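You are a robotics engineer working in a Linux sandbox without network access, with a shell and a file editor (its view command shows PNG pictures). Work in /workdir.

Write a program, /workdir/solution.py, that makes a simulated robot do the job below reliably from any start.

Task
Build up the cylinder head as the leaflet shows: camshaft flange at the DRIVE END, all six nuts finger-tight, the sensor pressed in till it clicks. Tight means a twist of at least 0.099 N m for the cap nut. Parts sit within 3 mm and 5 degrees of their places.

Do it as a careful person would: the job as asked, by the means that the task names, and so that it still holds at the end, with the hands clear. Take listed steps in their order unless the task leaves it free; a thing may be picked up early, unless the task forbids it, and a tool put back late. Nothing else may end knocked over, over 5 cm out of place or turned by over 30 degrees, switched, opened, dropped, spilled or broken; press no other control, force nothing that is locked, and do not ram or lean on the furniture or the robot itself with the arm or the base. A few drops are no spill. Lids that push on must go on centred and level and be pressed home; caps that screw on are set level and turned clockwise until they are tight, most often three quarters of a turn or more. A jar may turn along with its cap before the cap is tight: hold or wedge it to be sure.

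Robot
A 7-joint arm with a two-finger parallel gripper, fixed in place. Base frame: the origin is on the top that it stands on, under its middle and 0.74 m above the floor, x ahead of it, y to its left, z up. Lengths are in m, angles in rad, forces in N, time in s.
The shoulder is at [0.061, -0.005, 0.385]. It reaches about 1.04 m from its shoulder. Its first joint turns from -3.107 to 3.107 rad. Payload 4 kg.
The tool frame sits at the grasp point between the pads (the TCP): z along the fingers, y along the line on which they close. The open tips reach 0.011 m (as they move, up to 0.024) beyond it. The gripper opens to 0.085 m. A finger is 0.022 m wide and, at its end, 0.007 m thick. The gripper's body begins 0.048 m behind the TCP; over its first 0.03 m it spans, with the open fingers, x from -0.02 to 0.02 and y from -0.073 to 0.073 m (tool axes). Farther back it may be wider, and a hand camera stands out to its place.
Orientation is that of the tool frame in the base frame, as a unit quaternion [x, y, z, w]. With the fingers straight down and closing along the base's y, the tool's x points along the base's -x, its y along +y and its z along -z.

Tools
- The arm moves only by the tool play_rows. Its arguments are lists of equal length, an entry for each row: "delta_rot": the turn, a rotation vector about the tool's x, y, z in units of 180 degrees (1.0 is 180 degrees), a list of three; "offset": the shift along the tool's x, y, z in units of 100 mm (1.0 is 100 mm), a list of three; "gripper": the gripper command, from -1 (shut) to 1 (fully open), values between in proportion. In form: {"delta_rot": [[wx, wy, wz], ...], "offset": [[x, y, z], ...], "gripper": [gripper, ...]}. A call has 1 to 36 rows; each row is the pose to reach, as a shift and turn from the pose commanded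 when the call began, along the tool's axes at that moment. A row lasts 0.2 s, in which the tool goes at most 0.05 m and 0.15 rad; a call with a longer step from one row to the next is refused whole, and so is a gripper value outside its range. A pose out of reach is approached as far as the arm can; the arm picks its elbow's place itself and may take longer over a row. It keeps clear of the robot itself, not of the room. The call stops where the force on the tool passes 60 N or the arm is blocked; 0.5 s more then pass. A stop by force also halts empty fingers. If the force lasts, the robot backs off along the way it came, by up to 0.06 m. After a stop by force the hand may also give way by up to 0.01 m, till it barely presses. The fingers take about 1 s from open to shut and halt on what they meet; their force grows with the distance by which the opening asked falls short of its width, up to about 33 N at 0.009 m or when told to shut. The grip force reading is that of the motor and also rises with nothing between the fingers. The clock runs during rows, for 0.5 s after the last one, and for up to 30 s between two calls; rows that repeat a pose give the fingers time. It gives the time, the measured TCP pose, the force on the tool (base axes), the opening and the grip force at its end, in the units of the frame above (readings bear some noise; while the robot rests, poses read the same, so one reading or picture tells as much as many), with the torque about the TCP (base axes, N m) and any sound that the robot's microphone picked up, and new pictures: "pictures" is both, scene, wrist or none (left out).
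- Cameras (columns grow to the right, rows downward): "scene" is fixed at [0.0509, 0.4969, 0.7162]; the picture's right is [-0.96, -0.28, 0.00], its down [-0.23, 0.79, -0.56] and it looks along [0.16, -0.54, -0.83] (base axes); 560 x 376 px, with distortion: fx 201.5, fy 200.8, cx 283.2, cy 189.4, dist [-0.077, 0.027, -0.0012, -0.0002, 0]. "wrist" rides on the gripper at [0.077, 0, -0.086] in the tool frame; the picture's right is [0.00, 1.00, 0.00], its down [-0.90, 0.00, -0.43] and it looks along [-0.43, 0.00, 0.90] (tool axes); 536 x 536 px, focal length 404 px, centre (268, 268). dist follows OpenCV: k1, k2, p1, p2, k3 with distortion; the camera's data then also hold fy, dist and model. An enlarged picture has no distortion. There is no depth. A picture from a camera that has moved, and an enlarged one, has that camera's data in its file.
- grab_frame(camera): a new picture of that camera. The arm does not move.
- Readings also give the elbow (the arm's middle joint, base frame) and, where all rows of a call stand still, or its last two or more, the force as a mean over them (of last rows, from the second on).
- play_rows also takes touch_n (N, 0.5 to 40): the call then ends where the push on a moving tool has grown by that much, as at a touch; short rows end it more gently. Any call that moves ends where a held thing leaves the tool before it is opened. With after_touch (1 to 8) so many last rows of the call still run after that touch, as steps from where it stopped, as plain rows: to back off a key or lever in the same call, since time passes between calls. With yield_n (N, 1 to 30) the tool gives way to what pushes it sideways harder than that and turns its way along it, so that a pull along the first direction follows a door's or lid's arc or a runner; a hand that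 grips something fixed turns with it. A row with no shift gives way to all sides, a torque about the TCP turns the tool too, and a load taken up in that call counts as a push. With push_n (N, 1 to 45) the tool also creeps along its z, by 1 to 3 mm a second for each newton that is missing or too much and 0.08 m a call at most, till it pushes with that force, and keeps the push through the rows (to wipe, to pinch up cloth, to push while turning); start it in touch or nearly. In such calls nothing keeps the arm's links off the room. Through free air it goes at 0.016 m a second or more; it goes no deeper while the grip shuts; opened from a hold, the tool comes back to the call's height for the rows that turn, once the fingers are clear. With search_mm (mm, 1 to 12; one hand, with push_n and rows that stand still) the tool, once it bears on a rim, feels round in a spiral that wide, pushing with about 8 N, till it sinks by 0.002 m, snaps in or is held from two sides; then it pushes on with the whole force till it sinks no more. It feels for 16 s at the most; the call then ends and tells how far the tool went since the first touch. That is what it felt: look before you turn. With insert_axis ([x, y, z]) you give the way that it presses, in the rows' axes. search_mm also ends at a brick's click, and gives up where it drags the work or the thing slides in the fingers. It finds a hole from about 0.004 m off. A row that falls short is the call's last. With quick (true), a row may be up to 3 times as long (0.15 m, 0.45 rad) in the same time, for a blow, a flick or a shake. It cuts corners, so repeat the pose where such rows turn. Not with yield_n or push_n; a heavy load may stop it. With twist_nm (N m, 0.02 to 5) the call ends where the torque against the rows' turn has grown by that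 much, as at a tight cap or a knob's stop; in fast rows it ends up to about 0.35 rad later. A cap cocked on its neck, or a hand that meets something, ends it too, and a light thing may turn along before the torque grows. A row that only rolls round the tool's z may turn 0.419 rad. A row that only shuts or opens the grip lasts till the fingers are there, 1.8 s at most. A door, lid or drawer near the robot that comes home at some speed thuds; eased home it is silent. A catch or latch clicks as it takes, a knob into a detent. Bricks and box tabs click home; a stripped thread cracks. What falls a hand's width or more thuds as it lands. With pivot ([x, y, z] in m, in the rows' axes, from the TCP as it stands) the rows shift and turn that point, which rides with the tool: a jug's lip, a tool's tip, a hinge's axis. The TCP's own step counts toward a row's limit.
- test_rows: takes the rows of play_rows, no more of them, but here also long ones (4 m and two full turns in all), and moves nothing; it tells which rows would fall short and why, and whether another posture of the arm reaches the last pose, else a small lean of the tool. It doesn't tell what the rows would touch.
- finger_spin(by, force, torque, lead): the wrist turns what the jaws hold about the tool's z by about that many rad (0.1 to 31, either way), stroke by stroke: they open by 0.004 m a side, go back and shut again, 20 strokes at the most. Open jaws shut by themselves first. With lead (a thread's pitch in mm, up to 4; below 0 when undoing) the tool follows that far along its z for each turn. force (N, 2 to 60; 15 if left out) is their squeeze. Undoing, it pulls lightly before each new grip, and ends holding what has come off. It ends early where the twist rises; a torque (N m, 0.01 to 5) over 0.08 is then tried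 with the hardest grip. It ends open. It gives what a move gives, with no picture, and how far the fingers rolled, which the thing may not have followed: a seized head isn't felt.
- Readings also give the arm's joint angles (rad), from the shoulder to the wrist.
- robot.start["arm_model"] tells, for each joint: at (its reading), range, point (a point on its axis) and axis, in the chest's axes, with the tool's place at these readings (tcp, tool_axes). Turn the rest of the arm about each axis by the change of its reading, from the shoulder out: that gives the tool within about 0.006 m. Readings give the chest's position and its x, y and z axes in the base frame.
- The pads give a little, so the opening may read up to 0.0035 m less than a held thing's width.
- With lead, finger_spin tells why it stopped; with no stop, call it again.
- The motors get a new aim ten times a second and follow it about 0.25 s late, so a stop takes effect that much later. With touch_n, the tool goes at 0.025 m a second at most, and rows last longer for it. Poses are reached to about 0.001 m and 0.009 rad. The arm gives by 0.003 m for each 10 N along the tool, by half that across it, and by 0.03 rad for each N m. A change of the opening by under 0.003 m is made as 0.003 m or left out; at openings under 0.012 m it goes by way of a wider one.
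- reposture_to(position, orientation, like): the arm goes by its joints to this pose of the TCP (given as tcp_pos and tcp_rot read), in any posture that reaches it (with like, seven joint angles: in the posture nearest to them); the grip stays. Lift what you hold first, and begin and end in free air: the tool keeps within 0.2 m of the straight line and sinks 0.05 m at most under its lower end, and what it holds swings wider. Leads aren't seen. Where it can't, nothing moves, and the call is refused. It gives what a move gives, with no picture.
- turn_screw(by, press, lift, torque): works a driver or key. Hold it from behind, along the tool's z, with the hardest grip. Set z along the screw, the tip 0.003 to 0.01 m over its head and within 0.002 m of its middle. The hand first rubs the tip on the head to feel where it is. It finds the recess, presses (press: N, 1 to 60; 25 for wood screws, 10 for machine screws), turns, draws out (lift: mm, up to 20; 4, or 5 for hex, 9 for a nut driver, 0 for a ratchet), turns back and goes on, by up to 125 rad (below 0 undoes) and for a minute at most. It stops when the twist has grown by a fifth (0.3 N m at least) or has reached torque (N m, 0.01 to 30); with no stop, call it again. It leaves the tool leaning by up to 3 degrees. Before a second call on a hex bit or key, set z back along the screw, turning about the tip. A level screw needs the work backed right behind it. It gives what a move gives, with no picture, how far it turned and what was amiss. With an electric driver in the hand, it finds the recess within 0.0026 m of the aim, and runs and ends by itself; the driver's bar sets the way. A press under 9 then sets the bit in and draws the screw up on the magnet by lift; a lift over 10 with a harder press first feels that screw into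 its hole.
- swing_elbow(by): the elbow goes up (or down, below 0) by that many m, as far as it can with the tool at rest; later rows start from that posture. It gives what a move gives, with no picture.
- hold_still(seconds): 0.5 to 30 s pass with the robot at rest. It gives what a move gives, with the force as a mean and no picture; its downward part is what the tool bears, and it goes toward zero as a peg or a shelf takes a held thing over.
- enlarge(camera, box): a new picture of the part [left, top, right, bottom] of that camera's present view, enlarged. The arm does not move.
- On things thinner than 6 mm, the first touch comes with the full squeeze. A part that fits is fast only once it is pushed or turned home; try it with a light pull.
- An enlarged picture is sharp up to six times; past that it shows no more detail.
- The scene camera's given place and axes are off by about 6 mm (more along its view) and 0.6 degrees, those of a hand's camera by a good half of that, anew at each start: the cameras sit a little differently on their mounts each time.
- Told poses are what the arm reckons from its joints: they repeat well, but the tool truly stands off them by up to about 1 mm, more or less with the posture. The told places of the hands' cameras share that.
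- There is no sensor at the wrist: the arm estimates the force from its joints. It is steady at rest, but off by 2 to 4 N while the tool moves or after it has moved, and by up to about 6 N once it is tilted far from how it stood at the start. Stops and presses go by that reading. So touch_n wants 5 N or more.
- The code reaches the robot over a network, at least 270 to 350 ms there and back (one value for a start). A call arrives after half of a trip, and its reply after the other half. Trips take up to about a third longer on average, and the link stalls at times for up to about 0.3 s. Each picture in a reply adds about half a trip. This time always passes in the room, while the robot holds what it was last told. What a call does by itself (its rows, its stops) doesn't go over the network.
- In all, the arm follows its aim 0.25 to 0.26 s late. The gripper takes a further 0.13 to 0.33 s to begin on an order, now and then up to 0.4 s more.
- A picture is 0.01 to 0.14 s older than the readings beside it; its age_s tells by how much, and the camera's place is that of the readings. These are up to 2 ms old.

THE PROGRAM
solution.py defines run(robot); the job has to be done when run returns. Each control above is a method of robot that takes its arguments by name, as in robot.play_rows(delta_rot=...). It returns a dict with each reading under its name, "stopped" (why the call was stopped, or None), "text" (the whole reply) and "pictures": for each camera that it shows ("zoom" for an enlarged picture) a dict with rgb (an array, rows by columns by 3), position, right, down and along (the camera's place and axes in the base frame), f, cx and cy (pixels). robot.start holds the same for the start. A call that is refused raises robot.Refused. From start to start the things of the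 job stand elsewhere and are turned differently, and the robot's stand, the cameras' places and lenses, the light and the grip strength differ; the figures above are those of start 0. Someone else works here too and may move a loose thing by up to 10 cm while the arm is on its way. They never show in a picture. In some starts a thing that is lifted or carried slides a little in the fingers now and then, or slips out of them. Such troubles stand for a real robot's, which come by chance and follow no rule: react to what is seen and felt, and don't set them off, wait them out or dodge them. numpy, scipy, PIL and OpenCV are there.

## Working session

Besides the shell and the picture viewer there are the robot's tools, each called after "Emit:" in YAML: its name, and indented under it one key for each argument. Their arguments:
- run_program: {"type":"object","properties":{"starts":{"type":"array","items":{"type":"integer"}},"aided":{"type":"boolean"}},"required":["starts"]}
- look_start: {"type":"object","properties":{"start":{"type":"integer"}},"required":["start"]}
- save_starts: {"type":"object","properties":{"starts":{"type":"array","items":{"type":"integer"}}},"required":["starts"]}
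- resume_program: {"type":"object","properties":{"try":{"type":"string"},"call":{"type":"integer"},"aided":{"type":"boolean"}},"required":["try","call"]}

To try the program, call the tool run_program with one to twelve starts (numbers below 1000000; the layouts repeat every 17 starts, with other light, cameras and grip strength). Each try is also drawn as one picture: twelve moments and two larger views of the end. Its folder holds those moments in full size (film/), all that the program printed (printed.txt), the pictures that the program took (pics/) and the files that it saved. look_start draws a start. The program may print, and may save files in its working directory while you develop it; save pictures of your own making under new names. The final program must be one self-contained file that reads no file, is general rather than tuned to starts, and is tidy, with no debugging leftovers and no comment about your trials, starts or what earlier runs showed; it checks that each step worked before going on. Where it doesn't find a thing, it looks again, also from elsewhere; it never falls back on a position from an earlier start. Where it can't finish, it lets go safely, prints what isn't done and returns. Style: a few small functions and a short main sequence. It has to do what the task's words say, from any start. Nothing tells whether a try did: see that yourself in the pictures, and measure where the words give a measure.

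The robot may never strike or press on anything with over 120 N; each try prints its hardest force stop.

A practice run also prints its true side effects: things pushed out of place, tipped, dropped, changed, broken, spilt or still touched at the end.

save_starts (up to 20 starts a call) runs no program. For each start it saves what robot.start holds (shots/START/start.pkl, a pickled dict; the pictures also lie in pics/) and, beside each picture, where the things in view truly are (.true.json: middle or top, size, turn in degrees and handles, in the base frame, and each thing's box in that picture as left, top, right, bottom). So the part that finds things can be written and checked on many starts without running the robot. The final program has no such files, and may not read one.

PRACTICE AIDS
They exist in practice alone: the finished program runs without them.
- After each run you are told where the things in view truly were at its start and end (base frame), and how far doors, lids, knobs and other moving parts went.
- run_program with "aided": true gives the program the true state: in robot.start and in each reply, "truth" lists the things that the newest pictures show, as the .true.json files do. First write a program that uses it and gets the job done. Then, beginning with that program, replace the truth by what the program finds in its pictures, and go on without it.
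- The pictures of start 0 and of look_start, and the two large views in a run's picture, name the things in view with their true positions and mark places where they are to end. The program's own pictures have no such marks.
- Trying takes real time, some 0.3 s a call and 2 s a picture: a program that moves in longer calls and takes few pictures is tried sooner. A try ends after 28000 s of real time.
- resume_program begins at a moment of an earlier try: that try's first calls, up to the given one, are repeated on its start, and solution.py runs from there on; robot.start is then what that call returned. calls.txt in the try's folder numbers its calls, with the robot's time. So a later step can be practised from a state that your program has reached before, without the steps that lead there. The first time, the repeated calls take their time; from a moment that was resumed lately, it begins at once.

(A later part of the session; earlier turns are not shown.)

View /workdir/dev/a.png

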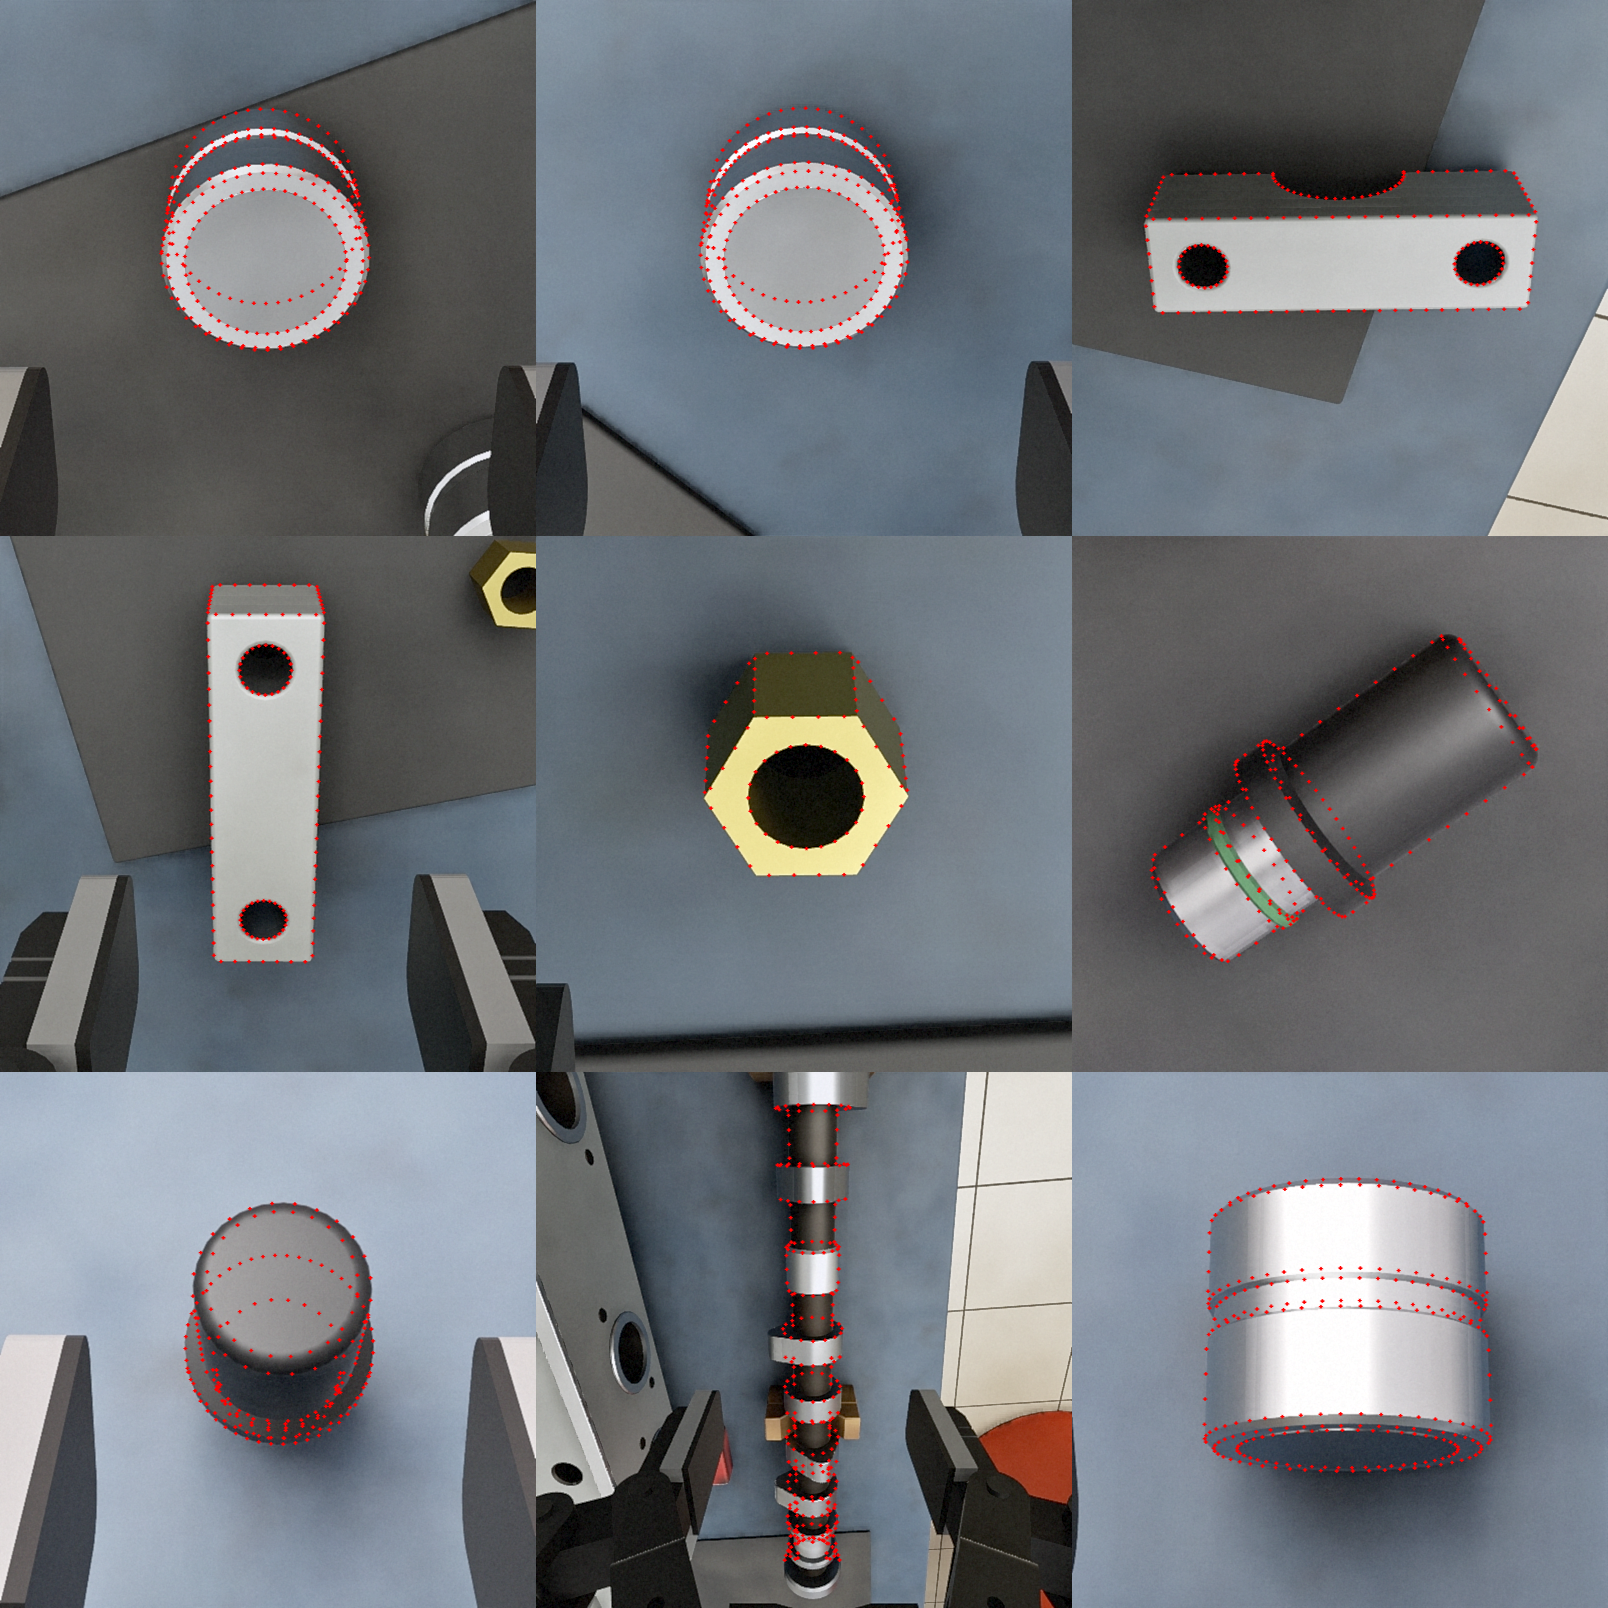

